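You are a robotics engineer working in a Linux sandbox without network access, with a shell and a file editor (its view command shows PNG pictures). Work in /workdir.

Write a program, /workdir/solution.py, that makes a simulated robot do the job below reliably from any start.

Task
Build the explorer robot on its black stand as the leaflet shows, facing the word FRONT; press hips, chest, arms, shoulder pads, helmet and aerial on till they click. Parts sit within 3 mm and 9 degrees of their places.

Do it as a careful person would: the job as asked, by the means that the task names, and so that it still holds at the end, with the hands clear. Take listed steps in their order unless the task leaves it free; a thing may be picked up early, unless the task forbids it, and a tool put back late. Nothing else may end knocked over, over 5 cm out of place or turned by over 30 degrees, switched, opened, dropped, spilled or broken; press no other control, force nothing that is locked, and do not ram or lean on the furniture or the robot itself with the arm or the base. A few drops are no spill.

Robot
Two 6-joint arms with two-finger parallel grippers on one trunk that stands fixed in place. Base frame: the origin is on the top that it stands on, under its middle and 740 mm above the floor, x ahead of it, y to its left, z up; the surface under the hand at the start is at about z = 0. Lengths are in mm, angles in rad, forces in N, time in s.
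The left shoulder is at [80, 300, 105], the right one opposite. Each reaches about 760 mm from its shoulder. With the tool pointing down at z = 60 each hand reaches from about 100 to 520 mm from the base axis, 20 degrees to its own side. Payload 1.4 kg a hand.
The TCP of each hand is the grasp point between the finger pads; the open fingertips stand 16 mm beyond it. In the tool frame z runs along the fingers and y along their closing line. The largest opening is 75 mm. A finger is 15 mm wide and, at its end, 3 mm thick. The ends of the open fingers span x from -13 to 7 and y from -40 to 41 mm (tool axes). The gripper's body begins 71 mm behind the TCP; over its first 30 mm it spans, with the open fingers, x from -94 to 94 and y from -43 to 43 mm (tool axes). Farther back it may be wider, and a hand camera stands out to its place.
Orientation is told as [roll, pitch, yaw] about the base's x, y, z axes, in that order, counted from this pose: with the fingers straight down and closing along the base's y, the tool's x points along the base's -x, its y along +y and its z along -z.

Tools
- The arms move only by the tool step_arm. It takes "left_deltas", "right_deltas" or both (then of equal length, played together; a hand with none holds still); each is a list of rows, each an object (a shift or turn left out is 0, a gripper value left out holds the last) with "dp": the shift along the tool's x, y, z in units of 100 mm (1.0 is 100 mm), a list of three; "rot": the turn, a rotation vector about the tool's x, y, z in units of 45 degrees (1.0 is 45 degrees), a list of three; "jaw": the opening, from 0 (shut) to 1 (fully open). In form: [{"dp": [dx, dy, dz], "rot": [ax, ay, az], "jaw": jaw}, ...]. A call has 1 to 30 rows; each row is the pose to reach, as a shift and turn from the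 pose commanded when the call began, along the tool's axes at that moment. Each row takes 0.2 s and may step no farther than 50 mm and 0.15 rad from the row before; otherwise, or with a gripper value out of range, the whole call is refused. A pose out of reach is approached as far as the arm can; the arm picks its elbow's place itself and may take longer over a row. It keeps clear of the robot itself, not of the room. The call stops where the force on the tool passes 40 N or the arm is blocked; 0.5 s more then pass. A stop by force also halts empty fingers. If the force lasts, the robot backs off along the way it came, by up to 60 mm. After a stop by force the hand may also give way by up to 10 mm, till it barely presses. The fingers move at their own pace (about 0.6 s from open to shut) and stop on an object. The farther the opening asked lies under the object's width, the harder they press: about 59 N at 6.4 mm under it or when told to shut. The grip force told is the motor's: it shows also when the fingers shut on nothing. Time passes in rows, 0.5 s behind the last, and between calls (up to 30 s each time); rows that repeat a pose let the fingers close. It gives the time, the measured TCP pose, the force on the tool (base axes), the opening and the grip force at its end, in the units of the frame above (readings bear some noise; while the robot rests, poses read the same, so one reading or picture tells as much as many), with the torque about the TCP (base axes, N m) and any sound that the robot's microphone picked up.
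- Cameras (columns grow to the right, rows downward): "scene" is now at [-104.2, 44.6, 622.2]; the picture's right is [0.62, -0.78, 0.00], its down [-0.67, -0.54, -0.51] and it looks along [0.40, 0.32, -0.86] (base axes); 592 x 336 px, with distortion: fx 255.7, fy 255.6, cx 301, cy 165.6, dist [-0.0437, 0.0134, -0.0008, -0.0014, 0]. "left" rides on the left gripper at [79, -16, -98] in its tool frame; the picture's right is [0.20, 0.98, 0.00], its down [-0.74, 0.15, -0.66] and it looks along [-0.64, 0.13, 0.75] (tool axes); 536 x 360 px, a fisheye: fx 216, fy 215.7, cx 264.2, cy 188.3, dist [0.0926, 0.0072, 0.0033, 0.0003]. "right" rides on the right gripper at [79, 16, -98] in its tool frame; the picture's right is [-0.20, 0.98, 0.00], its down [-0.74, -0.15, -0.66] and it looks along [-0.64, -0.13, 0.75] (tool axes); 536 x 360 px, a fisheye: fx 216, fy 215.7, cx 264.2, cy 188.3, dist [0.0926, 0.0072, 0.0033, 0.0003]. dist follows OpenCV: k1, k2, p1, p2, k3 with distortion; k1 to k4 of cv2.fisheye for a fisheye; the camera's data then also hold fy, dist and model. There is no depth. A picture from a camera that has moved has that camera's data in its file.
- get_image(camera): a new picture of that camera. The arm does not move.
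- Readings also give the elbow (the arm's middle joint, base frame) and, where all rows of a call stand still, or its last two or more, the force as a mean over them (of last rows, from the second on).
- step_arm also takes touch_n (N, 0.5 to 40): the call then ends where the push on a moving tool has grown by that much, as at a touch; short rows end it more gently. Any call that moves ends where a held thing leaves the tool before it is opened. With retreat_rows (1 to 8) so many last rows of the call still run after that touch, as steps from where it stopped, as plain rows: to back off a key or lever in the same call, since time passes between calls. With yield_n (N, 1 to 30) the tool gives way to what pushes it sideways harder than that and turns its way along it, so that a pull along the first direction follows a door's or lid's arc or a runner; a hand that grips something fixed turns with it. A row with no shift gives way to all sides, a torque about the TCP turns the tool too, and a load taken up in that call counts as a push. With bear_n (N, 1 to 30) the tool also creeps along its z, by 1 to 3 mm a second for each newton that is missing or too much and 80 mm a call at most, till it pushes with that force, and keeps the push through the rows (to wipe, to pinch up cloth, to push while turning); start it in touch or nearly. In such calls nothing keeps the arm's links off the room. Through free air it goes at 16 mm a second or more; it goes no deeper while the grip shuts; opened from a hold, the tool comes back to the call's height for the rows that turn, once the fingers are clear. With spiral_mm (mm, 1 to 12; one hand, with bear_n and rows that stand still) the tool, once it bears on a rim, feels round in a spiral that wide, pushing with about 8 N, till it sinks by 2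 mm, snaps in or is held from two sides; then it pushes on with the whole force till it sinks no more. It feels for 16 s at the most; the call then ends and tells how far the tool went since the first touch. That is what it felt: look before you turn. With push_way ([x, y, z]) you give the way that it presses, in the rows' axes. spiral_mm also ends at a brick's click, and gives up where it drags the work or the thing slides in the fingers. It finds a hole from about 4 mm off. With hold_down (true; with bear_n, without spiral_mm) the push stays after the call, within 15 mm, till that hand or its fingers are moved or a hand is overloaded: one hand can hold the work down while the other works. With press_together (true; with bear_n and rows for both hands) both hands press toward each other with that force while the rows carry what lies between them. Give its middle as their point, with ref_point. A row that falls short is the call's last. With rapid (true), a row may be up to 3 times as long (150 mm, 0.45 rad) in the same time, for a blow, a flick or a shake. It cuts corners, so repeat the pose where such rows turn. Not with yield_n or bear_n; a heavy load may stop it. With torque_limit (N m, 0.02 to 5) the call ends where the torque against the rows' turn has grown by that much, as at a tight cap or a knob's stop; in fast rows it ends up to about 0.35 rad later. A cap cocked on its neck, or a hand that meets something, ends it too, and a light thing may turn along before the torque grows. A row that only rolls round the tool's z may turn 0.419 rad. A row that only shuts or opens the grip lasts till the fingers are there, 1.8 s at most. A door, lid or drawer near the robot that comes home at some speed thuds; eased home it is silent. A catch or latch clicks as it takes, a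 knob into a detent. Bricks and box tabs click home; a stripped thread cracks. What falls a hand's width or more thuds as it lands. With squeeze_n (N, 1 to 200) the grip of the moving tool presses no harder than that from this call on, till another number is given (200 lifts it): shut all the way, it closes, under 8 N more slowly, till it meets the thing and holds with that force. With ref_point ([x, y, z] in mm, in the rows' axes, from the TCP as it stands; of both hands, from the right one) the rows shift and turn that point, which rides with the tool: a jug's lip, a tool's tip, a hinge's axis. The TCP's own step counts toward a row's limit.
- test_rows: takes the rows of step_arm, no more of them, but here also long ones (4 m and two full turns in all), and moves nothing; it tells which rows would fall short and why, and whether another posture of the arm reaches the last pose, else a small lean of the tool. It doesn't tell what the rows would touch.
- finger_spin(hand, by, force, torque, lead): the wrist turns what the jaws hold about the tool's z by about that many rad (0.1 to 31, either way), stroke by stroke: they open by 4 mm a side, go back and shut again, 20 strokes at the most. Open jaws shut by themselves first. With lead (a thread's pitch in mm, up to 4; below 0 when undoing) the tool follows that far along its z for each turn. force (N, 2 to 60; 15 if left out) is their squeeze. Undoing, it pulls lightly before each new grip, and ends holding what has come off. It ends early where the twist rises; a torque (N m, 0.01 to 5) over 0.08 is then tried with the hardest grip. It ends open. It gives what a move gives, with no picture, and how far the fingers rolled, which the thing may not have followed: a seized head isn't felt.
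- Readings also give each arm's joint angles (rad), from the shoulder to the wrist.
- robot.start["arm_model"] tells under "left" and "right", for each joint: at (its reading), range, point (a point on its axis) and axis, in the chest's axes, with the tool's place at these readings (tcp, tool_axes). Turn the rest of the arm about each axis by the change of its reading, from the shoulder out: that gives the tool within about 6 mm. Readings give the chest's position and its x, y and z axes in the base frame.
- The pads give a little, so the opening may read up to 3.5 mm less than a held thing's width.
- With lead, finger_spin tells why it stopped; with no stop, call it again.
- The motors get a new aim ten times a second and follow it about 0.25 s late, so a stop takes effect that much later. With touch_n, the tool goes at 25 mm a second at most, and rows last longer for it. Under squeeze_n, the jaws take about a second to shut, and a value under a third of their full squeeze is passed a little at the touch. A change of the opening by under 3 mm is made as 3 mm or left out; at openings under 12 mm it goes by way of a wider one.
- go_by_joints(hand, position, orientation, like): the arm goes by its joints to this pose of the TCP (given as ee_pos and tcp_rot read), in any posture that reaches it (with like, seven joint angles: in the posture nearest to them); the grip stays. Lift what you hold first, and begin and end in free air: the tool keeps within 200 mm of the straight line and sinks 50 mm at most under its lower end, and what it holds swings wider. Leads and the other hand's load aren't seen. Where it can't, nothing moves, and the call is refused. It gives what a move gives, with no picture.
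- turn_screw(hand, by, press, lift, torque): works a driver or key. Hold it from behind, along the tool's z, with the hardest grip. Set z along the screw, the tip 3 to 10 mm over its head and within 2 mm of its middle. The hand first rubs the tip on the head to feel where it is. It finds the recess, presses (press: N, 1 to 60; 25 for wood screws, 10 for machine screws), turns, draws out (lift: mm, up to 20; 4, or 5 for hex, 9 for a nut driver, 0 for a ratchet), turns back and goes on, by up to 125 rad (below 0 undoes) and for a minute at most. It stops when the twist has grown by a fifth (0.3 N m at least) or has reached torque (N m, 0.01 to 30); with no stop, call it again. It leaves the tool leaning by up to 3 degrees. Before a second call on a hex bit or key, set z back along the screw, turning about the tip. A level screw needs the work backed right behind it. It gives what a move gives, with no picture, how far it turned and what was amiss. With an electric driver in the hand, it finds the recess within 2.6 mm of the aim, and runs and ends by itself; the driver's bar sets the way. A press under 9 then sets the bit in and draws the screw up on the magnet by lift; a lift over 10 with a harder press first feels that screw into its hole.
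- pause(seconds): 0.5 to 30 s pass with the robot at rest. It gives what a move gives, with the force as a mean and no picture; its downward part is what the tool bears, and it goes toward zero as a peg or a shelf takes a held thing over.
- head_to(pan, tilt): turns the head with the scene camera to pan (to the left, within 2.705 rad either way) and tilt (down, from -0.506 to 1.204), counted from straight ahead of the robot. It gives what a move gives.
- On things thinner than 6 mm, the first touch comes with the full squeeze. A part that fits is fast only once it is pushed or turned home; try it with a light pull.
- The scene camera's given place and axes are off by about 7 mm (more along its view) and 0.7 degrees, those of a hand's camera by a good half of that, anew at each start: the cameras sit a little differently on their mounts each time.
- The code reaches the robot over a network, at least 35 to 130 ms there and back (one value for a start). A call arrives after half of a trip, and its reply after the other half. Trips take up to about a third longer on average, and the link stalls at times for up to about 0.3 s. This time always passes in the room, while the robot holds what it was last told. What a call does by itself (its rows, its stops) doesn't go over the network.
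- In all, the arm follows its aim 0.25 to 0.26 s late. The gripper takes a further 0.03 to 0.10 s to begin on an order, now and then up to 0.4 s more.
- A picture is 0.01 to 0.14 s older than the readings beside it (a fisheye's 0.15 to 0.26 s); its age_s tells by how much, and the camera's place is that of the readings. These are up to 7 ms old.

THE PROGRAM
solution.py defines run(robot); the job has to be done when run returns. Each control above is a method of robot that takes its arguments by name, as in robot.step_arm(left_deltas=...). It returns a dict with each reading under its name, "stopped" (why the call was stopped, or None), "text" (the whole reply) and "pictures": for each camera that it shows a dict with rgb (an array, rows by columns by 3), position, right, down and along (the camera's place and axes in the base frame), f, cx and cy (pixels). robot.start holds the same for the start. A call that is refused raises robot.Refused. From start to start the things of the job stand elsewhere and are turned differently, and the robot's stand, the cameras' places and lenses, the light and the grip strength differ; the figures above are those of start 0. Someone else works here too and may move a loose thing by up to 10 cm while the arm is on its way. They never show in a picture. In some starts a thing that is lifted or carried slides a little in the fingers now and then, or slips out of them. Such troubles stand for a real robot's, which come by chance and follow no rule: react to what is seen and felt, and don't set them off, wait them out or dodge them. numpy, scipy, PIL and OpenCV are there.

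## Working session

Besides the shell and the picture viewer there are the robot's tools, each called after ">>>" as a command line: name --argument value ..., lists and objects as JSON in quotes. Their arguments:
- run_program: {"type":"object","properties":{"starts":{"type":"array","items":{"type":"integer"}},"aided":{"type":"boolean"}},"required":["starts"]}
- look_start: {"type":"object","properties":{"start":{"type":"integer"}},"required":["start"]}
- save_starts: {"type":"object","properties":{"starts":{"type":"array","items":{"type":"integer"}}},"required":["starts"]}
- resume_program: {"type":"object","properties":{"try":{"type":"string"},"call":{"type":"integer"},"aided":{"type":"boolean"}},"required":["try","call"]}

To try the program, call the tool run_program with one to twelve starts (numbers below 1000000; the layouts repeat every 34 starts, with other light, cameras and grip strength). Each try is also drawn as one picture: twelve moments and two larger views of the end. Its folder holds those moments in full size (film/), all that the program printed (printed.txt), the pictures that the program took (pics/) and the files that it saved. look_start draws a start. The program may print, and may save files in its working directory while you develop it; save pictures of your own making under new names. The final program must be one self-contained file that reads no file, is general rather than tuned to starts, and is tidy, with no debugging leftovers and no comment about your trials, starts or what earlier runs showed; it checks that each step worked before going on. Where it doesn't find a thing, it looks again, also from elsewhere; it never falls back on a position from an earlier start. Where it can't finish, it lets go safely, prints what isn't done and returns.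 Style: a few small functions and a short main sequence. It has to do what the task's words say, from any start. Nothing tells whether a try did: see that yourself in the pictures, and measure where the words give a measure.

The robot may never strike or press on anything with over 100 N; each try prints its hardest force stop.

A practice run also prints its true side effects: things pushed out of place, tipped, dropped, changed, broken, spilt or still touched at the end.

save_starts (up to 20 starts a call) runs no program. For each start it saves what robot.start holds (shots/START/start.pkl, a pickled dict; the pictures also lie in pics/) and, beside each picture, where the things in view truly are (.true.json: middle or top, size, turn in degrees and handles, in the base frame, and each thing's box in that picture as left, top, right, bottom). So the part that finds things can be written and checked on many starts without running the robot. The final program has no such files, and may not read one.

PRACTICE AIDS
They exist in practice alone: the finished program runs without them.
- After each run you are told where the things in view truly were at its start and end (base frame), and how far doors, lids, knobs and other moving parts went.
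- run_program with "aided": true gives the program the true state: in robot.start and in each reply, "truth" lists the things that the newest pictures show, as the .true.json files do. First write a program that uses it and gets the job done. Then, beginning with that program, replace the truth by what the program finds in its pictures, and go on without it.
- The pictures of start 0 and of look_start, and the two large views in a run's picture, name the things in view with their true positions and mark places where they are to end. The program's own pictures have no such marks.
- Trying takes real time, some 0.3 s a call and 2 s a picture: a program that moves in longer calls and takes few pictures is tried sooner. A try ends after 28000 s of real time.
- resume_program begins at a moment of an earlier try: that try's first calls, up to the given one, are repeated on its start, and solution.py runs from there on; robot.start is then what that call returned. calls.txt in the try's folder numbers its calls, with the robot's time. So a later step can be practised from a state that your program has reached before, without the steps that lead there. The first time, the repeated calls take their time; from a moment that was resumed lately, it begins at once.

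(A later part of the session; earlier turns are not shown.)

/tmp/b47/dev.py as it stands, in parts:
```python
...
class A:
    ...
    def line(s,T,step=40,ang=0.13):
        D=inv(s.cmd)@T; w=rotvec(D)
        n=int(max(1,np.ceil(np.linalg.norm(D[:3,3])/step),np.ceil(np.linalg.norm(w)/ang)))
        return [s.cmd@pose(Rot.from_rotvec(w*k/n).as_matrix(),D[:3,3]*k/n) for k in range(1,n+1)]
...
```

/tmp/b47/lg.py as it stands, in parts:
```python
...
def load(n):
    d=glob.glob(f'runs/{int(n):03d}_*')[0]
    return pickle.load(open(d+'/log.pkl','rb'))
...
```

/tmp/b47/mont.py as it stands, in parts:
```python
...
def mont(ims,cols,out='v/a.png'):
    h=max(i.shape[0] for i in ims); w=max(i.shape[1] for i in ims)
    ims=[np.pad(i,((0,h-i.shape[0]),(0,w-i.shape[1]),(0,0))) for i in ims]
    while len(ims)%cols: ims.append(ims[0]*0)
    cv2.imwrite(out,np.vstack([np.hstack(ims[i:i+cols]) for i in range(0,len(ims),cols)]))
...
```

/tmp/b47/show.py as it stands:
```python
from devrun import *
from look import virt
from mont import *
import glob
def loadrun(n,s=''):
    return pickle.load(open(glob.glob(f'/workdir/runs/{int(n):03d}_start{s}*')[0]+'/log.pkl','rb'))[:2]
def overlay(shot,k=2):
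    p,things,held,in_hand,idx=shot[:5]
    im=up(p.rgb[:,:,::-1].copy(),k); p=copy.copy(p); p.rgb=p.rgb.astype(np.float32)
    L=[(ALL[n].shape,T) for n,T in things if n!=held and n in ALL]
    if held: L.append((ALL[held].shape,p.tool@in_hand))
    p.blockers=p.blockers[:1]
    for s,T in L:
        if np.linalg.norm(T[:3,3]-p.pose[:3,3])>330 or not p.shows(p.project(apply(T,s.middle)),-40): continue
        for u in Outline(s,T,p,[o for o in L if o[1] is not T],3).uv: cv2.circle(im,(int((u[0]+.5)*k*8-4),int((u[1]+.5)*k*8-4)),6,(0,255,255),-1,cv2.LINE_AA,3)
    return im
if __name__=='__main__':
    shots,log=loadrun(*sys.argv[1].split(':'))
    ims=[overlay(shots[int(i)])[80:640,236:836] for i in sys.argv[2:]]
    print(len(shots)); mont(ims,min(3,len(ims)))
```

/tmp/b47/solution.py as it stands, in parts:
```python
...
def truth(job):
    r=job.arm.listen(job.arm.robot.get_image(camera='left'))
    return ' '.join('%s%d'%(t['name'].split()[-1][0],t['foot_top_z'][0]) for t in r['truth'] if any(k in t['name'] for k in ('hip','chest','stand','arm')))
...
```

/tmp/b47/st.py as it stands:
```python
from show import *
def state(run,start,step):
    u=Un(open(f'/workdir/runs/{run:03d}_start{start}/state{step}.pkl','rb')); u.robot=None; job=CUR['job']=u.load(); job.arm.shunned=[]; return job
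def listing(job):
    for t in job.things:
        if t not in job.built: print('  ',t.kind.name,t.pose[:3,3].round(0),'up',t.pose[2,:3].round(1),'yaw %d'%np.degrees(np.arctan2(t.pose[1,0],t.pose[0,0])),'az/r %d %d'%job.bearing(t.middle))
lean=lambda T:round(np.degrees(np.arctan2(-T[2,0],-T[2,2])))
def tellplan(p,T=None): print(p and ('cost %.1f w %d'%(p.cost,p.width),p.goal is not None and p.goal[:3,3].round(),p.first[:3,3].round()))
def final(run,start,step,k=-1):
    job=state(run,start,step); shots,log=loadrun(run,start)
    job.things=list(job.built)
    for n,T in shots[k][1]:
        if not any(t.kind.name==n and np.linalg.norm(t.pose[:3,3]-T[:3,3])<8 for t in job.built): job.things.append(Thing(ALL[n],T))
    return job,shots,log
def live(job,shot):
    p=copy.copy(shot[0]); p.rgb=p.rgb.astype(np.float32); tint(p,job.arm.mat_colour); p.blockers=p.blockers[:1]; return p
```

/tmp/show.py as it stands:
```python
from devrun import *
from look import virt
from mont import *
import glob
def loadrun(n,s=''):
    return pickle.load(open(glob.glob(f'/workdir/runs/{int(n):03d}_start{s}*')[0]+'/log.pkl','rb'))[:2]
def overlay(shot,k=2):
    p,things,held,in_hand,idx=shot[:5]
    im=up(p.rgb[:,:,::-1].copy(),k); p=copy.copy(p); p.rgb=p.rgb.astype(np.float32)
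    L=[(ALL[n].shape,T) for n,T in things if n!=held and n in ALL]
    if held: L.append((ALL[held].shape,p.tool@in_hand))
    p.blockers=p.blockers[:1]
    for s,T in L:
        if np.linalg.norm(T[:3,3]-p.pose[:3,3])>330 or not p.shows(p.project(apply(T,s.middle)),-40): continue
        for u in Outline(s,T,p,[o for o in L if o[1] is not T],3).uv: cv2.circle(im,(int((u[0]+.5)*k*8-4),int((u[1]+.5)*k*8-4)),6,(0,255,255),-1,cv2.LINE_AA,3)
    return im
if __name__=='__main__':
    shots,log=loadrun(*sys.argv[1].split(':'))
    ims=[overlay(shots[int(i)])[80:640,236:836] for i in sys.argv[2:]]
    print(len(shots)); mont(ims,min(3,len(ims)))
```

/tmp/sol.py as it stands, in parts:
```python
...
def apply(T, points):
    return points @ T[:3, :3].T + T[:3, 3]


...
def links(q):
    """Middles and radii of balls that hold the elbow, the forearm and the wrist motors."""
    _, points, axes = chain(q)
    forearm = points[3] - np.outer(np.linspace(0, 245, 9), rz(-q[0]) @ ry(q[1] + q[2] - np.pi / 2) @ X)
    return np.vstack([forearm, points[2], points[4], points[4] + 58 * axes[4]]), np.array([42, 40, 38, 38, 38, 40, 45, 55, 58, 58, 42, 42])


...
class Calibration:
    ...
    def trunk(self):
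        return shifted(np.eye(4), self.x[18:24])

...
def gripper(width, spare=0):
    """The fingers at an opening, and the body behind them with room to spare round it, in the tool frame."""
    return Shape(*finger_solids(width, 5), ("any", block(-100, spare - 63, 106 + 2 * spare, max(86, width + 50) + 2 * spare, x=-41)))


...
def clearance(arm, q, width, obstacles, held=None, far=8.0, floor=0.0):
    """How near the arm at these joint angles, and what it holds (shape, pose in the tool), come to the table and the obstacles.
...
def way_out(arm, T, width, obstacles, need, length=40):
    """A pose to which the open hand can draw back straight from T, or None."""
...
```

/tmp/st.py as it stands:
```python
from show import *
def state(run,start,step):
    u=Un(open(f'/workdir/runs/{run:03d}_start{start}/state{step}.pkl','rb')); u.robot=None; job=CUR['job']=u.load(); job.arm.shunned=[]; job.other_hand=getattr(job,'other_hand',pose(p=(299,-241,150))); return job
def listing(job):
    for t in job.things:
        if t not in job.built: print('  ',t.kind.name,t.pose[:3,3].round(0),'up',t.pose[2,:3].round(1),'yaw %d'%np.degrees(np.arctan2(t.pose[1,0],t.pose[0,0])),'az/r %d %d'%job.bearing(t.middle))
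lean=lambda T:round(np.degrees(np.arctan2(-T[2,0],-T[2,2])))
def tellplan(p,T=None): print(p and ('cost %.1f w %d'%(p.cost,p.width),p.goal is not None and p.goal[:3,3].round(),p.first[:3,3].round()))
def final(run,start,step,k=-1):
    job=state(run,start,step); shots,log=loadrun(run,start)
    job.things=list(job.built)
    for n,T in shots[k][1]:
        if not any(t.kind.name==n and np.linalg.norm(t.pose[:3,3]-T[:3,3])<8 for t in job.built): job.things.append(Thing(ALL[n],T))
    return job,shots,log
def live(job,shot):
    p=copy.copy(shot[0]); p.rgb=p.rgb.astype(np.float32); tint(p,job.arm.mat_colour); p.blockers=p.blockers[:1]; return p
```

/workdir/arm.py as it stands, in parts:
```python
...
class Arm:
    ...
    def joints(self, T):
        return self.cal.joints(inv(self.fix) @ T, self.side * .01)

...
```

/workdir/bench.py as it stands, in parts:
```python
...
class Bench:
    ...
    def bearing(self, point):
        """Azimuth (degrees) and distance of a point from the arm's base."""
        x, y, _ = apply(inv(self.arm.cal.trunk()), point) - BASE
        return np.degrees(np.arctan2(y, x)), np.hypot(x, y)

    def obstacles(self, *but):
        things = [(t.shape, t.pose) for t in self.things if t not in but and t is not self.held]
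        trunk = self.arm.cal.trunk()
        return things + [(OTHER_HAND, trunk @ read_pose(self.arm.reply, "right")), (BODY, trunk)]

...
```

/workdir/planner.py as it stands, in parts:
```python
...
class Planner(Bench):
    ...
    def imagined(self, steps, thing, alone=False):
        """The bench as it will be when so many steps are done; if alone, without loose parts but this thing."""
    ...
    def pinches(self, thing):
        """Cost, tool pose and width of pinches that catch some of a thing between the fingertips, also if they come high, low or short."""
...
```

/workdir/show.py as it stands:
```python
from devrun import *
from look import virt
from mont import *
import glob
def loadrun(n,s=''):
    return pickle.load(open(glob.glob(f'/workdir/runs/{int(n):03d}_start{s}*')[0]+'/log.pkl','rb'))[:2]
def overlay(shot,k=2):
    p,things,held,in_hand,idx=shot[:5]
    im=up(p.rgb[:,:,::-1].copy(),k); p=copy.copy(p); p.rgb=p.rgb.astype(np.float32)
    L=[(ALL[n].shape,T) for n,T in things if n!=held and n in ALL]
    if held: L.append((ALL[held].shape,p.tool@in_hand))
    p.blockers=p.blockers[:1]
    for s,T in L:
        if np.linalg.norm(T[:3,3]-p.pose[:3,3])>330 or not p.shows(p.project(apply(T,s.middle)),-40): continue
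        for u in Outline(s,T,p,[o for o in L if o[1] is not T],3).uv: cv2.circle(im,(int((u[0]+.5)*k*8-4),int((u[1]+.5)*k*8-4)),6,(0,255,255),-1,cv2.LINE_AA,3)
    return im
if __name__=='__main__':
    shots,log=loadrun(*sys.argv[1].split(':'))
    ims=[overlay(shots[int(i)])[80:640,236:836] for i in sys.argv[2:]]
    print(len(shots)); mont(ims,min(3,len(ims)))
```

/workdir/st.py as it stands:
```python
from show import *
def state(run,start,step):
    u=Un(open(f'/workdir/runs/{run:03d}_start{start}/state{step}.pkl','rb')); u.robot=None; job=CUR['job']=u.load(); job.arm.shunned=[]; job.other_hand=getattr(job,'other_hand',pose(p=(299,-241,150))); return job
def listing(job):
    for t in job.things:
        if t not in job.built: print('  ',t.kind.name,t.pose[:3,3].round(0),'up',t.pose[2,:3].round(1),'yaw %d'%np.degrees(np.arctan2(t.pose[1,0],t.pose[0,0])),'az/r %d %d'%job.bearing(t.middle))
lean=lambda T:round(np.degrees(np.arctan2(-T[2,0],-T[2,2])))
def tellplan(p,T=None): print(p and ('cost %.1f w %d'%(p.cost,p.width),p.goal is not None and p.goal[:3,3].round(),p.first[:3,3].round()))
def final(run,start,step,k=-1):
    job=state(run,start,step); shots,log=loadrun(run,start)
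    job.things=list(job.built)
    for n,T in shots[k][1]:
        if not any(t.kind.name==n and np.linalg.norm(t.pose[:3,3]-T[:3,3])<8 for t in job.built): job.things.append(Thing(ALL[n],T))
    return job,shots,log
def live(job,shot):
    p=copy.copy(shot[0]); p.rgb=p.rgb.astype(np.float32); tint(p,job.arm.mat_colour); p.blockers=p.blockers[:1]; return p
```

```bash
cd /workdir && cat > t106.py <<'E'
"""why a far part cannot be pinched: t106.py RUN:start kind step"""
from st import *
run,start=map(int,sys.argv[1].split(':')); job=state(run,start,0); kind=ALL[sys.argv[2]]; step=int(sys.argv[3])
t=job.all(kind)[0]; job=job.imagined(step,t); arm=job.arm
print('r',job.bearing(t.middle))
t0=time.time(); found=sorted(job.pinches(t),key=lambda o:o[0]); print(len(found),'pinches',time.time()-t0)
names=[x.kind.name for x in job.things]+['hand','body']
for cost,T,w in found[:int(sys.argv[4]) if len(sys.argv)>4 else 12]:
    q=arm.joints(T); gaps=[(round(clearance(arm,q,w+20,[o],far=8,floor=30),1),n) for o,n in zip(job.obstacles(),names)]
    print('%.1f'%cost,'w %.0f'%w,'q',q.round(2),'tip',apply(inv(t.pose)@T,FINGERTIP).round(0),'tilt %.2f'%T[2,1],'floor %.1f'%clearance(arm,q,w+20,[],far=20),[g for g in gaps if g[0]<6],way_out(arm,T,w+20,job.obstacles(),2) is not None)
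E
for s in 57:26 56:23 56:24 57:25 57:32; do python3 t106.py $s aerial 6 8; done; python3 t106.py 56:22 chest 6 8; cat /tmp/dry/57:26.txt | tail -12
```

```text
r (np.float64(1.7932999026373269), np.float64(716.3460205565672))
537 pinches 0.5192759037017822
3.0 w 4 q [ 0.06  1.26  0.54  0.31  1.63 -0.81] tip [16.  7. 17.] tilt 0.64 floor 5.2 [(np.float64(-50.0), 'leaflet'), (np.float64(-6.1), 'chest')] False
3.9 w 4 q [ 0.06  1.27  0.52  0.31  1.63 -0.82] tip [14.  8. 16.] tilt 0.64 floor 3.4 [(np.float64(-50.7), 'leaflet'), (np.float64(-8.5), 'chest')] False
4.2 w 4 q [-0.03  1.24  0.57  0.35  1.21 -1.11] tip [19.  9. 17.] tilt 0.64 floor 4.9 [(np.float64(-26.1), 'leaflet'), (np.float64(-3.0), 'chest'), (np.float64(2.8), 'helmet')] False
4.3 w 5 q [-0.12  1.24  0.75 -0.09  1.47  0.85] tip [-26.   9.  19.] tilt -0.71 floor 5.0 [(np.float64(-29.0), 'leaflet')] False
4.4 w 5 q [-0.08  1.27  0.6   0.09  1.64  0.75] tip [-27.   9.  18.] tilt -0.58 floor 5.0 [(np.float64(-30.4), 'leaflet')] False
4.4 w 5 q [-0.12  1.25  0.74 -0.09  1.48  0.85] tip [-25.  10.  18.] tilt -0.71 floor 3.5 [(np.float64(-27.5), 'leaflet')] False
4.5 w 5 q [-0.08  1.3   0.53  0.18  1.64  0.75] tip [-25.   7.  18.] tilt -0.57 floor 5.9 [(np.float64(-31.3), 'leaflet')] False
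4.7 w 5 q [-0.11  1.32  0.51  0.14  1.49  0.67] tip [-25.  10.  18.] tilt -0.58 floor 5.0 [(np.float64(-22.6), 'leaflet')] False
r (np.float64(1.177634999376857), np.float64(748.235861126346))
123 pinches 0.3123445510864258
9.4 w 7 q [-0.06  1.35  0.64 -0.19  1.73  1.02] tip [-26.   9.  19.] tilt -0.83 floor -0.4 [(np.float64(-32.4), 'leaflet')] False
9.7 w 6 q [-0.1   1.39  0.57 -0.16  1.56  0.97] tip [-25.  10.  19.] tilt -0.83 floor -0.5 [(np.float64(-31.8), 'leaflet'), (np.float64(5.7), 'aerial')] False
9.8 w 6 q [-0.1   1.37  0.67 -0.32  1.56  0.97] tip [-25.  11.  20.] tilt -0.85 floor -5.9 [(np.float64(-30.8), 'leaflet'), (np.float64(4.4), 'chest')] False
10.1 w 7 q [-0.06  1.34  0.73 -0.34  1.73  1.  ] tip [-26.   9.  20.] tilt -0.85 floor -5.8 [(np.float64(-33.1), 'leaflet'), (np.float64(5.7), 'aerial')] False
10.4 w 6 q [-0.09  1.37  0.53 -0.08  1.56  0.79] tip [-24.   5.  22.] tilt -0.73 floor 2.3 [(np.float64(-28.9), 'leaflet')] False
10.4 w 6 q [-0.06  1.36  0.56 -0.09  1.73  0.85] tip [-26.   6.  21.] tilt -0.73 floor 2.1 [(np.float64(-34.4), 'leaflet')] False
10.5 w 7 q [-0.02  1.35  0.71 -0.32  1.91  1.04] tip [-28.   8.  20.] tilt -0.85 floor -5.7 [(np.float64(-35.6), 'leaflet'), (np.float64(4.9), 'aerial')] False
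10.7 w 5 q [-0.1   1.35  0.7  -0.33  1.55  0.96] tip [-27.   8.  23.] tilt -0.85 floor -2.8 [(np.float64(-31.2), 'leaflet'), (np.float64(5.8), 'aerial')] False
r (np.float64(4.915194868987746), np.float64(764.0401367486744))
34 pinches 0.307772159576416
15.2 w 9 q [-0.04  1.37  0.49  0.13  1.9   0.98] tip [17.  2. 19.] tilt -0.71 floor 3.9 [(np.float64(4.1), 'aerial')] False
15.9 w 9 q [-0.04  1.36  0.49  0.14  1.9   0.98] tip [16.  2. 21.] tilt -0.71 floor 5.6 [(np.float64(4.4), 'aerial')] False
16.5 w 9 q [0.03 1.42 0.49 0.04 2.25 1.25] tip [16.  2. 19.] tilt -0.83 floor -0.5 [(np.float64(1.3), 'leaflet'), (np.float64(5.2), 'aerial'), (np.float64(2.3), 'chest')] False
16.5 w 8 q [0.   1.38 0.49 0.12 2.07 1.05] tip [18.  1. 22.] tilt -0.72 floor 6.4 [] False
16.8 w 10 q [-0.11  1.37  0.49  0.11  1.58  0.85] tip [19.  2. 20.] tilt -0.71 floor 4.3 [(np.float64(2.7), 'aerial'), (np.float64(0.9), 'chest')] False
17.1 w 9 q [-0.11  1.36  0.5   0.11  1.57  0.85] tip [18.  1. 22.] tilt -0.71 floor 6.2 [(np.float64(2.9), 'aerial'), (np.float64(1.5), 'chest')] False
17.5 w 10 q [-0.11  1.37  0.5   0.1   1.58  0.85] tip [19.  2. 17.] tilt -0.71 floor 1.6 [(np.float64(2.9), 'aerial'), (np.float64(-1.3), 'chest')] False
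17.5 w 9 q [0.03 1.42 0.49 0.04 2.25 1.25] tip [15.  1. 21.] tilt -0.83 floor 1.2 [(np.float64(2.8), 'leaflet'), (np.float64(4.6), 'aerial'), (np.float64(3.2), 'chest')] False
r (np.float64(1.9907003671857115), np.float64(766.1332915582061))
30 pinches 0.3116440773010254
17.1 w 10 q [-0.03  1.37  0.5   0.11  1.72  0.93] tip [19.  2. 20.] tilt -0.71 floor 4.1 [(np.float64(3.3), 'aerial'), (np.float64(-18.5), 'chest')] False
17.1 w 8 q [0.01 1.37 0.49 0.13 1.88 1.  ] tip [19.  1. 20.] tilt -0.71 floor 4.8 [(np.float64(5.1), 'aerial'), (np.float64(-18.5), 'chest')] False
17.6 w 9 q [-0.03  1.37  0.49  0.12  1.71  0.93] tip [18.  1. 21.] tilt -0.71 floor 6.1 [(np.float64(3.2), 'aerial'), (np.float64(-18.4), 'chest')] False
17.6 w 10 q [-0.07  1.38  0.49  0.06  1.55  0.87] tip [17.  2. 21.] tilt -0.72 floor 5.4 [(np.float64(0.3), 'aerial'), (np.float64(-13.6), 'chest')] False
17.6 w 10 q [0.08 1.42 0.49 0.02 2.22 1.27] tip [15.  2. 19.] tilt -0.83 floor -0.9 [(np.float64(0.6), 'stand'), (np.float64(-7.3), 'leaflet'), (np.float64(5.2), 'aerial'), (np.float64(-18.4), 'chest'), (np.float64(-3.3), 'thigh')] False
18.1 w 10 q [-0.03  1.38  0.5   0.11  1.72  0.93] tip [19.  2. 17.] tilt -0.71 floor 1.6 [(np.float64(3.6), 'aerial'), (np.float64(-17.9), 'chest')] False
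18.2 w 9 q [0.08 1.43 0.49 0.02 2.23 1.27] tip [17.  3. 18.] tilt -0.83 floor -1.8 [(np.float64(-0.1), 'stand'), (np.float64(-8.4), 'leaflet'), (np.float64(5.6), 'aerial'), (np.float64(-18.0), 'chest'), (np.float64(-4.1), 'thigh')] False
19.1 w 9 q [0.08 1.41 0.51 0.02 2.22 1.27] tip [14.  1. 22.] tilt -0.83 floor 2.0 [(np.float64(3.9), 'stand'), (np.float64(-6.3), 'leaflet'), (np.float64(4.4), 'aerial'), (np.float64(-18.4), 'chest'), (np.float64(-0.2), 'thigh')] False
r (np.float64(-0.7430977665234471), np.float64(759.7591971068371))
397 pinches 0.45273900032043457
13.9 w 9 q [-0.04  1.36  0.49  0.23  1.47  0.89] tip [16.  3. 19.] tilt -0.70 floor 4.1 [(np.float64(-31.2), 'leaflet'), (np.float64(4.0), 'aerial')] False
15.2 w 8 q [0.04 1.35 0.5  0.29 1.79 1.04] tip [16.  3. 16.] tilt -0.69 floor 1.9 [(np.float64(-46.2), 'leaflet')] False
15.8 w 8 q [-0.    1.35  0.49  0.28  1.63  0.96] tip [17.  3. 17.] tilt -0.69 floor 2.2 [(np.float64(-39.1), 'leaflet')] False
16.6 w 10 q [-0.07  1.38  0.5   0.14  1.3   0.83] tip [16.  2. 21.] tilt -0.72 floor 5.2 [(np.float64(-18.3), 'leaflet'), (np.float64(2.8), 'aerial'), (np.float64(3.4), 'chest')] False
19.5 w 10 q [-0.08  1.38  0.5   0.14  1.3   0.83] tip [15.  1. 23.] tilt -0.72 floor 6.7 [(np.float64(-17.5), 'leaflet'), (np.float64(3.8), 'aerial'), (np.float64(3.5), 'chest')] False
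19.9 w 10 q [0.03 1.36 0.49 0.24 1.79 1.03] tip [10.  2. 17.] tilt -0.70 floor 1.4 [(np.float64(-42.0), 'leaflet'), (np.float64(2.9), 'aerial')] False
19.9 w 11 q [-0.    1.36  0.49  0.23  1.63  0.96] tip [11.  3. 17.] tilt -0.70 floor 1.3 [(np.float64(-38.5), 'leaflet'), (np.float64(2.8), 'aerial')] False
21.2 w 12 q [-0.04  1.37  0.5   0.18  1.47  0.89] tip [11.  3. 19.] tilt -0.71 floor 2.5 [(np.float64(-28.8), 'leaflet'), (np.float64(2.3), 'aerial')] False
r (np.float64(-3.4668918668434436), np.float64(650.5034521443627))
123 pinches 0.38733482360839844
8.3 w 26 q [0.02 0.97 1.06 0.05 1.68 0.22] tip [-41.  23.  32.] tilt -0.15 floor 5.4 [(np.float64(-3.5), 'chest')] True
11.4 w 54 q [0.13 1.13 0.68 0.54 2.06 0.61] tip [-15.  12.  10.] tilt -0.13 floor 0.6 [(np.float64(-29.5), 'leaflet'), (np.float64(-0.1), 'chest')] False
11.7 w 49 q [0.15 1.16 0.61 0.67 2.04 0.48] tip [1. 2. 5.] tilt 0.00 floor 1.1 [(np.float64(-20.2), 'leaflet'), (np.float64(3.4), 'chest')] False
12.4 w 43 q [0.16 1.06 0.79 0.41 2.12 0.23] tip [-20.   9.  34.] tilt 0.14 floor 15.7 [(np.float64(-9.2), 'leaflet'), (np.float64(0.4), 'chest')] False
12.8 w 44 q [0.13 0.95 1.03 0.18 2.   0.27] tip [-19.  11.  35.] tilt 0.00 floor 11.3 [(np.float64(-8.1), 'leaflet'), (np.float64(2.7), 'chest')] False
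13.4 w 35 q [0.08 0.88 1.2  0.02 1.85 0.32] tip [-21.  10.  38.] tilt -0.15 floor 11.9 [(np.float64(-0.5), 'leaflet'), (np.float64(1.8), 'chest')] True
13.5 w 54 q [0.13 1.09 0.78 0.45 2.07 0.6 ] tip [-15.  12.  10.] tilt -0.14 floor 0.3 [(np.float64(-29.8), 'leaflet'), (np.float64(-0.0), 'chest')] False
14.2 w 48 q [0.16 1.07 0.79 0.4  2.12 0.23] tip [-19.  10.  31.] tilt 0.14 floor 12.5 [(np.float64(-12.1), 'leaflet'), (np.float64(0.3), 'chest')] False
   right arm [590. 549.   0.] up [-0.  0.  1.] yaw -136 az/r 27 582
   flag [252. -70.   4.] up [-0.1  0.   1. ] yaw -134 az/r -66 410
   lantern [206. -26.   4.] up [0. 0. 1.] yaw -126 az/r -68 345
   9 move helmet [321. 531.] up [0. 0. 1.] cost 7.9 w 32 lean 48 48
   10 move left arm [492. 509.] up [0. 0. 1.] cost 1.4 w 35 lean 28 28
   12 move shoulder pad [330. 386.] up [0. 0. 1.] cost 24.7 w 20 lean -32 -32
  FAIL 17 Trouble('the aerial cannot be brought to its place')
     flag turn 0 rel -150 cost 3.8 [ 1. -1. 79.]

real	1m3.300s
user	1m2.745s
sys	0m0.160s
```

```bash
cd /workdir && ls runs/057_start26 runs/057_start26/* | head -60; python3 -c "
import json
for t in json.load(open('runs/007_start0/truth.json')):
    if t['name'] in ('leaflet','figure stand'): print(t)
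"; cat show.py; grep -n "find_leaflet" -A22 scene.py
```

```text
runs/057_start26/calls.txt
runs/057_start26/film.png
runs/057_start26/log.pkl
runs/057_start26/printed.txt
runs/057_start26/solution.py
runs/057_start26/state0.pkl

runs/057_start26:
calls.txt
film
film.png
log.pkl
pics
printed.txt
solution.py
state0.pkl

runs/057_start26/film:
00_0s.png
01_0s.png
02_5s.png
03_5s.png
04_12s.png
05_12s.png
06_17s.png
07_17s.png
08_23s.png
09_23s.png
10_28s.png
11_28s.png

runs/057_start26/pics:
000_left.json
000_left.png
000_right.json
000_right.png
000_scene.json
000_scene.png
004_left.json
004_left.png
007_left.json
007_left.png
009_left.json
009_left.png
011_left.json
011_left.png
014_left.json
014_left.png
016_left.json
016_left.png
018_left.json
018_left.png
021_left.json
021_left.png
023_left.json
023_left.png
026_left.json
026_left.png
028_left.json
028_left.png
{'name': 'figure stand', 'centre': [429.0, 250.0, 62.0], 'size': [132.0, 96.0, 124.0], 'yaw': -135.0, 'tilt': 0, 'foot_top_z': [0.0, 124.0]}
{'name': 'leaflet', 'centre': [611.0, 107.0, 133.0], 'size': [420.0, 193.0, 265.0], 'yaw': -137.0, 'tilt': 0, 'foot_top_z': [0.0, 265.0]}
from devrun import *
from look import virt
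from mont import *
import glob
def loadrun(n,s=''):
    return pickle.load(open(glob.glob(f'/workdir/runs/{int(n):03d}_start{s}*')[0]+'/log.pkl','rb'))[:2]
def overlay(shot,k=2):
    p,things,held,in_hand,idx=shot[:5]
    im=up(p.rgb[:,:,::-1].copy(),k); p=copy.copy(p); p.rgb=p.rgb.astype(np.float32)
    L=[(ALL[n].shape,T) for n,T in things if n!=held and n in ALL]
    if held: L.append((ALL[held].shape,p.tool@in_hand))
    p.blockers=p.blockers[:1]
    for s,T in L:
        if np.linalg.norm(T[:3,3]-p.pose[:3,3])>330 or not p.shows(p.project(apply(T,s.middle)),-40): continue
        for u in Outline(s,T,p,[o for o in L if o[1] is not T],3).uv: cv2.circle(im,(int((u[0]+.5)*k*8-4),int((u[1]+.5)*k*8-4)),6,(0,255,255),-1,cv2.LINE_AA,3)
    return im
if __name__=='__main__':
    shots,log=loadrun(*sys.argv[1].split(':'))
    ims=[overlay(shots[int(i)])[80:640,236:836] for i in sys.argv[2:]]
    print(len(shots)); mont(ims,min(3,len(ims)))
197:    def find_leaflet(self, stand):
198-        """The leaflet stands behind the stand: its foot is the straight edge of a wide unexplained patch."""
199-        filled = self.unexplained().astype(np.float32)
200-        inside = [(x, -84, 0) for x in range(-200, 201, 20)]
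201-        outside = [(x, -108, 0) for x in range(-220, 221, 20)] + [(x, y, 0) for x in (-228, 228) for y in (-92, -86)] * 2
202-        shifts = np.array([(x, y, 0) for x in range(-200, 201, 6) for y in range(140, 380, 5)])
203-        best = []
204-        for turn_by in np.radians(range(-16, 17, 2)):
205-            at = lambda points: apply(stand.pose, shifts[:, None] + np.array(points) @ rz(turn_by).T)[..., :2]
206-            level = lambda points: sample(filled, (at(points) - self.cells[0, 0, :2]) / self.CELL).mean(1)
207-            score = level(inside) - level(outside)
208-            best.append((score.max(), turn_by, tuple(shifts[score.argmax()])))
209-        score, turn_by, shift = max(best)
210-        pics, T = [view.pic for view in self.views], stand.pose @ pose(rz(turn_by), shift)
211-        for span in (24, 8):
212-            T = search(LEAFLET.shape, T, pics, LEVEL @ np.kron(np.eye(2), T[:3, :3].T), (span, span / 2, span / 600), [(stand.shape, stand.pose)])
213-        T, share, _ = refine(LEAFLET.shape, T, pics, STANDING, [(stand.shape, stand.pose)])
214-        if DEBUG: print('leaflet', score, share)
215-        return [self.add(Thing(LEAFLET, T))] if score > .5 else []
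216-DEBUG = False
```

View /workdir/runs/057_start26/film.png

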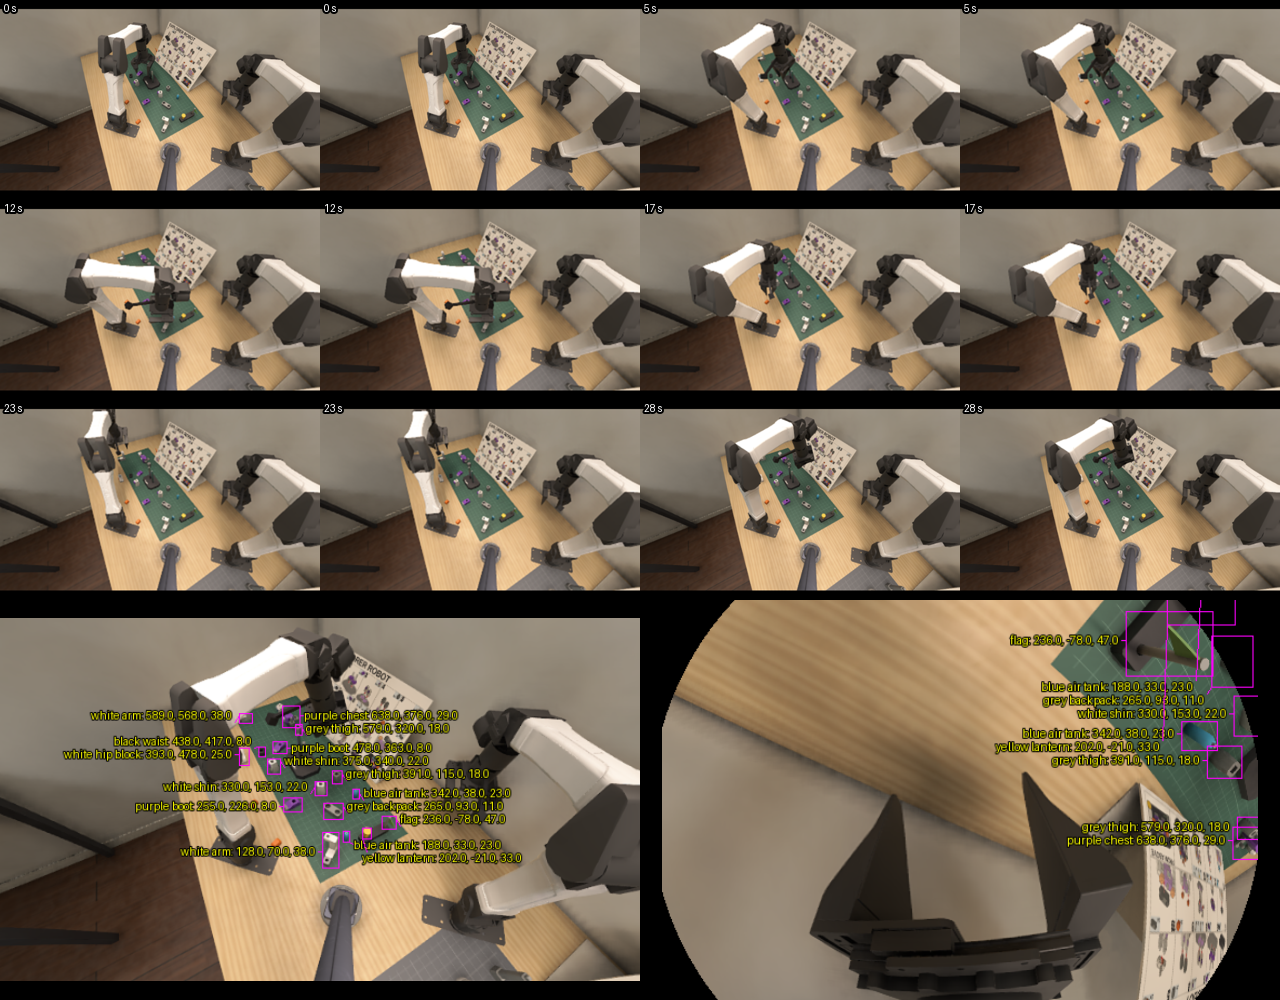

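```bash
cd /workdir && cat > t107.py <<'E'
from st import *
import glob
run,start=map(int,sys.argv[1].split(':')); job=state(run,start,0)
shots,log=loadrun(run,start)
print(len(shots),[k for k in vars(job.arm.cal)])
fs=sorted(glob.glob(f'/workdir/runs/{run:03d}_start{start}/pics/*_left.png'))[1:13]
ims=[cv2.resize(cv2.imread(fs[i]),None,fx=1.5,fy=1.5) for i in (0,7,8,9,10,11)]
mont(ims,2)
E
python3 t107.py 57:26; cat scene.py | sed -n 1,196p
```

```text
0 ['mount0', 'x', 'cov', 'prior', 'pull', 'seen']
from parts import *


def pixels_over(pic, shape, T, most=np.inf):
    """The pixels (about most of them at the most) that a shape covers: place, distance, face, and the area that each stands for."""
    corners = pic.project(apply(T, shape.dots))
    low, high = np.maximum(corners.min(0), 0), np.minimum(corners.max(0), np.array(pic.rgb.shape[1::-1]) - 1)
    step = max(1, np.sqrt(np.maximum(high - low, 0).prod() / most))
    uv = np.stack(np.meshgrid(*[np.arange(np.ceil(a), b, step) for a, b in zip(low, high)]), -1).reshape(-1, 2)
    reach, face = shape.cast(T, pic.pose[:3, 3], pic.rays(uv) @ pic.pose[:3, :3].T)
    hit = reach < np.inf
    return uv[hit], reach[hit], face[hit], step ** 2

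class View:
    """A picture with what is known in it: for each pixel how far off the known thing is, and how well it or the table explains the tint."""

    def __init__(self, pic, known):
        self.pic = pic
        self.explained = np.maximum(likeness(pic.tints, MAT, 1), likeness(pic.tints, WOOD, 1))
        y, x = np.indices(self.explained.shape)
        self.depth = np.where(np.hypot(x - pic.centre[0], y - pic.centre[1]) > 1.2 * pic.focal[0], 0, 1e4).astype(np.float32)
        self.depth[[0, -1]] = self.depth[:, [0, -1]] = 0
        for shape, T in [*pic.blockers, *known]:
            self.cover(shape, T)

    def cover(self, shape, T):
        uv, reach, face, _ = pixels_over(self.pic, shape, T)
        x, y = uv.astype(int).T
        front = reach < self.depth[y, x]
        x, y, face = x[front], y[front], face[front]
        self.explained[y, x] = likeness(self.pic.tints[y, x], shape.paint[face], shape.planes[face, :3] @ T[2, :3])
        depth = np.full_like(self.depth, 1e4)
        depth[y, x] = reach[front]
        self.depth = np.minimum(self.depth, cv2.erode(depth, np.ones((5, 5), np.uint8)))

    def index(self, uv):
        return tuple(np.clip(np.rint(uv[..., k]).astype(int), 0, self.depth.shape[1 - k] - 1) for k in (1, 0))

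    def sees(self, points):
        """Whether nothing known hides the points, and their pixels."""
        at = self.index(self.pic.project(points))
        return self.depth[at] > np.linalg.norm(points - self.pic.pose[:3, 3], axis=-1), at

    def gain(self, shape, T, shifts=np.zeros((1, 3)), most=300):
        """For each shift of a shape: how many pixels' worth it explains that nothing else does, and how many of its pixels show."""
        uv, reach, face, area = pixels_over(self.pic, shape, T, most)
        middle = apply(T, shape.middle)
        at = self.index(uv + (self.pic.project(middle + shifts) - self.pic.project(middle))[:, None])
        shown = (self.depth[at] > reach) * area
        like = likeness(self.pic.tints[at], shape.paint[face], shape.planes[face, :3] @ T[2, :3])
        return np.array([(shown * (like - self.explained[at])).sum(1), shown.sum(1)])

def slid(shape, T, views, span, steps=6, most=300):
    """The level shift of T, within span, that explains the views best: gain and pose."""
    shifts = np.array([(x, y, 0) for x in range(-steps, steps + 1) for y in range(-steps, steps + 1)]) * span / steps
    gain = sum(view.gain(shape, T, shifts, most)[0] for view in views)
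    return gain.max(), pose(p=shifts[gain.argmax()]) @ T

def spun(T, angle, pivot):
    return moved(T, np.r_[0, 0, 0, 0, 0, angle], pivot)

def match(kinds, place, views, known, span, fallen):
    """The thing of one of these kinds that best explains the views about a place, and how well its pixels and edges agree."""
    rough = []
    for kind in kinds:
        for rest, _ in kind.rests if fallen else [(np.eye(4), 1)]:
            foot = apply(rest, kind.shape.dots)
            foot = foot[foot[:, 2] < 10].mean(0) * [1, 1, 0]
            tries = [slid(kind.shape, pose(rz(yaw), place * [1, 1, 0]) @ pose(p=-foot) @ rest, views[:4], span, 5, 200)
                     for yaw in np.radians(np.arange(0, 360 / (kind.turns if rest[2, 2] > .99 else 1), 18))]
            rough += [(gain, T, kind) for k, (gain, T) in enumerate(tries) if gain >= max(tries[k - 1][0], tries[k + 1 - len(tries)][0])]
    rough.sort(key=lambda option: -option[0])
    likely = [Thing(kind, T) for gain, T, kind in rough if gain > .7 * rough[0][0] > 0]
    likely = [t for t in likely if t.upright][:3 if fallen else 5] + [t for t in likely if not t.upright][:5]
    if not likely:
        return None, 0
    thing = max(likely, key=lambda t: settle(t, views, known, span / 4)[0] * (1.15 if t.upright else 1))
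    return thing, settle_any_way(thing, views, known, 3)

def settle_any_way(thing, views, known, span):
    """Like settle, but also tries the quarter turns that would make the thing look different. Gives how well the best agrees."""
    count = 4 // min(thing.kind.turns, 4) if thing.upright else 1
    twins = [Thing(thing.kind, thing.pose @ pose(rz(k * np.pi / 2))) for k in range(count)]
    fits = np.array([settle(twin, views, known, span) for twin in twins])
    best = (fits[:, 0] * np.r_[1.02, np.ones(count - 1)]).argmax()
    thing.pose = twins[best].pose
    return fits[best, 1]

def settle(thing, views, known, span):
    """Fits a thing that stands about where it is thought to. Gives its gain, and how well its pixels and edges agree."""
    shape, pics = thing.shape, [view.pic for view in views]
    T = max([slid(shape, spun(thing.pose, a, thing.middle), views, span, 4) for a in (-.14, 0, .14)], key=lambda r: r[0])[1]
    others = in_the_way(known, shape, T, pics)
    thing.pose, share, _ = refine(shape, search(shape, T, pics, LEVEL, (4, 4, .2), others, steps=4), pics, thing.freedom, others)
    gain, area = sum(view.gain(shape, thing.pose, most=1500)[:, 0] for view in views)
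    return gain * (share + .3), gain / (area + 1) * share

def face(flag, views, span):
    """Turns a flag about its rod, by up to span degrees, to where the views show its cloth."""
    turned = lambda angle: flag.pose @ pose(rz(np.radians(angle)))
    flag.pose = turned(max(range(-span, span + 1, 4), key=lambda a: sum(view.gain(CLOTH, turned(a))[0, 0] for view in views) - abs(a) / 6))

def in_the_way(known, shape, T, pics):
    """Those of the known shapes that may hide this one in the pictures."""
    way = np.vstack([np.linspace(pic.pose[:3, 3], apply(T, shape.middle), 20) for pic in pics])
    return [(other, U) for other, U in known if other is not BODY and other.gap(U, way).min() < shape.radius]

class Scene:
    """Finds things in a set of posed pictures, one after the other, at the spots where no picture shows the table."""
    CELL = 3.0

    def __init__(self, pics, known):
        self.known = list(known)
        self.views = [View(pic, known) for pic in pics]
        x, y = np.meshgrid(np.arange(0, 860, self.CELL), np.arange(-210, 960, self.CELL))
        self.cells = np.dstack([x, y, np.full_like(x, 6)])

    def add(self, thing):
        self.known.append((thing.shape, thing.pose))
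        for view in self.views:
            view.cover(thing.shape, thing.pose)
        return thing

    def unexplained(self):
        """For each cell, how sure the pictures are that something unknown stands there."""
        sights = [(view, *view.sees(self.cells)) for view in self.views]
        filled = np.min([np.where(shown, 1 - view.explained[at], 1) for view, shown, at in sights], 0)
        return filled * (sum(shown for _, shown, _ in sights) > (len(sights) > 3))

    def off_table(self):
        """The cells in and near the wide unexplained patches that run out of the map."""
        wide = cv2.morphologyEx(np.uint8(self.unexplained() > .55), cv2.MORPH_OPEN, np.ones((7, 7), np.uint8))
        patch = cv2.connectedComponents(wide)[1]
        outer = np.setdiff1d(np.r_[patch[0], patch[-1], patch[:, -1]], [0])
        return cv2.dilate(np.uint8(np.isin(patch, outer)), np.ones((9, 9), np.uint8)) > 0

    def spots(self, size, count):
        """The middles of unexplained patches of about this size, the clearest first."""
        known, untried = None, (np.linalg.norm(self.cells[..., :2] - BASE[:2], axis=-1) < 790) & ~self.off_table()
        for _ in range(count):
            if known != len(self.known):
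                known, filled = len(self.known), self.unexplained()
                clear = cv2.GaussianBlur(filled, (0, 0), size / 5 / self.CELL) - 1.5 * cv2.GaussianBlur(filled, (0, 0), (size + 25) / self.CELL)
            if (clear * untried).max() < .15:
                return
            place = self.cells.reshape(-1, 3)[(clear * untried).argmax()]
            yield place
            if known == len(self.known):
                untried &= np.linalg.norm(self.cells - place, axis=-1) > 25

    def views_of(self, place):
        around = place + np.array([[0, 0, 0], [12, 0, 10], [-12, 0, 10], [0, 12, 10], [0, -12, 10]])
        worth = [view.sees(around)[0].mean() ** 2 / np.linalg.norm(view.pic.pose[:3, 3] - place) for view in self.views]
        return [self.views[k] for k in np.argsort(worth)[:-7:-1] if worth[k] > 0]

    def confirms(self, thing, things):
        """Whether the thing still stands about where it did; its pose is measured anew."""
        twin, views = Thing(thing.kind, thing.pose), self.views_of(thing.middle)
        others = [(t.shape, t.pose) for t in things if t is not thing]
        quality = settle(twin, views, others, 5)[1] if views else 1
        if DEBUG: print('    confirm', thing.kind.name, round(quality, 3))
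        if quality > .07:
            thing.pose = twin.pose
        return quality > .07

    def find(self, kinds, size=22, tries=60, fallen=False):
        """Looks for one thing for each kind in the list; gives those that it finds. A poor match counts only for want of a better."""
        missing, found, doubtful = list(kinds), [], []
        for place in self.spots(size, tries if kinds else 0):
            views = self.views_of(place)
            tints = np.vstack([view.pic.tints[view.sees(place + [[0, 0, 0], [0, 0, 8]])[1]] for view in views])[:, None]
            likely = [kind for kind in dict.fromkeys(missing) if likeness(tints, kind.paints).max(1).mean() > .2]
            thing, quality = match(likely, place, views, self.known, size, fallen)
            if DEBUG: print('   ', place[:2], len(views), len(likely), thing and thing.kind.name, round(quality, 3))
            if quality > (.17 if fallen else .09):
                missing.remove(thing.kind)
                found.append(self.add(thing))
            elif quality > .05:
                doubtful.append((quality * min(len(views), 4), thing, views))
            if not missing:
                return found
        for _, thing, views in sorted(doubtful, key=lambda option: -option[0]):
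            if thing.kind in missing and len(views) > min(2, len(self.views) - 1) and settle(thing, views, self.known, 4)[1] > .065:
                missing.remove(thing.kind)
                found.append(self.add(thing))
        return found

    def find_among(self, kind, poses):
        """Looks for a thing that can only have about one of these poses; a flag may face any way."""
        poses = [T @ pose(rz(yaw)) for T in poses for yaw in np.radians(range(0, 360, 15) if kind is FLAG else [0])]
        views = self.views_of(np.mean([apply(T, kind.shape.middle) for T in poses], 0))
        thing = Thing(kind, max(poses, key=lambda T: slid(kind.shape, T, views, 2, 1, 600)[0]) if views else None)
        quality = settle(thing, views, self.known, 1)[1] if views else 0
        if DEBUG: print('   ', kind.name, round(quality, 3))
        return [self.add(thing)] if quality > .06 else []
```

View /workdir/v/a.png

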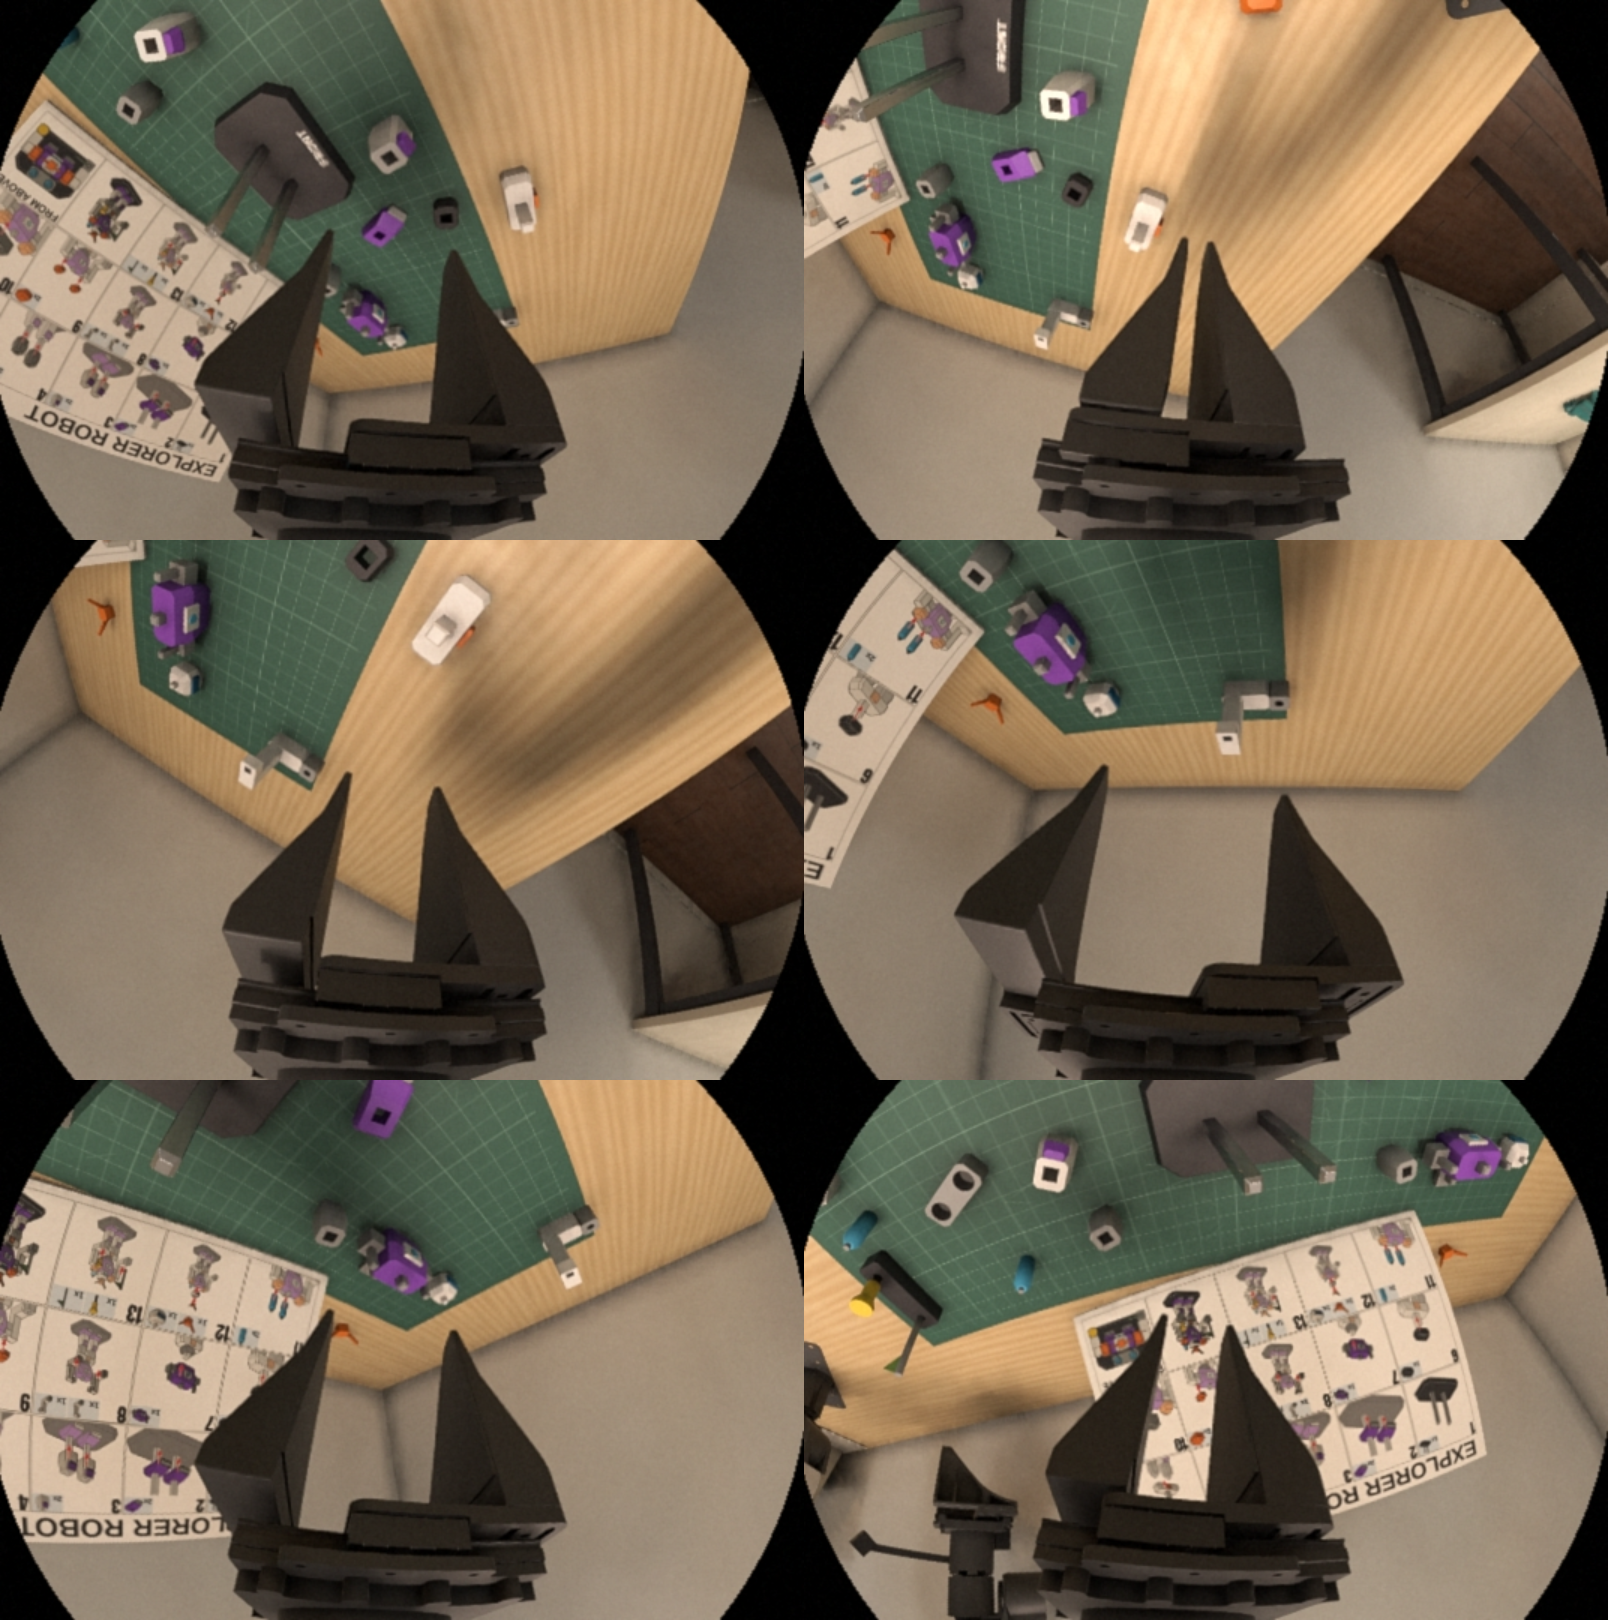

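```bash
cd /workdir && cat > top.py <<'E'
from st import *
def top(job,poses=(),k=1.5,x0=330,x1=880,y0=120,y1=640,title=''):
    im=np.full((int((x1-x0)*k),int((y1-y0)*k),3),255,np.uint8)
    px=lambda p:np.int32(np.c_[(y1-p[:,1])*k,(x1-p[:,0])*k])
    def draw(shape,T,col,th=1):
        for _,pts in shape.solids:
            P=px(apply(T,np.array(pts,float))); cv2.polylines(im,[cv2.convexHull(P)],True,col,th,cv2.LINE_AA)
    b=apply(job.arm.cal.trunk(),BASE)
    for r in (700,750,780): cv2.circle(im,tuple(map(int,px(b[None])[0])),int(r*k),(220,220,220),1)
    for t in job.things:
        draw(t.shape,t.pose,(0,0,0))
        if t.kind is LEAFLET:
            for z in (50,100,150):
                y=-96+z*141/265; P=px(apply(t.pose,np.array([(-210,y,z),(210,y,z)]))); cv2.line(im,tuple(map(int,P[0])),tuple(map(int,P[1])),(180,180,180),1)
    for (T,w),col in zip(poses,[(0,0,255),(0,160,0),(255,0,0)]*5):
        draw(gripper(round(w)),T,col); draw(WRIST,T,col)
        balls,radii=links(job.arm.joints(T))
        for c,r in zip(px(apply(job.arm.cal.trunk(),balls)),radii): cv2.circle(im,tuple(map(int,c)),int(r*k),col,1,cv2.LINE_AA)
    cv2.putText(im,title,(5,20),0,.7,(0,0,0),1)
    return im
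if __name__=='__main__':
    ims=[]
    for a in sys.argv[1:]:
        job=state(*map(int,a.split(':')),0); t=job.all(CHEST if a.endswith('22') else AERIAL)[0]
        found=sorted(job.pinches(t),key=lambda o:o[0])
        ims.append(top(job,[(found[0][1],found[0][2]+20)],k=1,title=a))
    mont(ims,3)
E
python3 top.py 56:22 56:23 56:24 57:25 57:26 57:32
```

```text
(no output)
```

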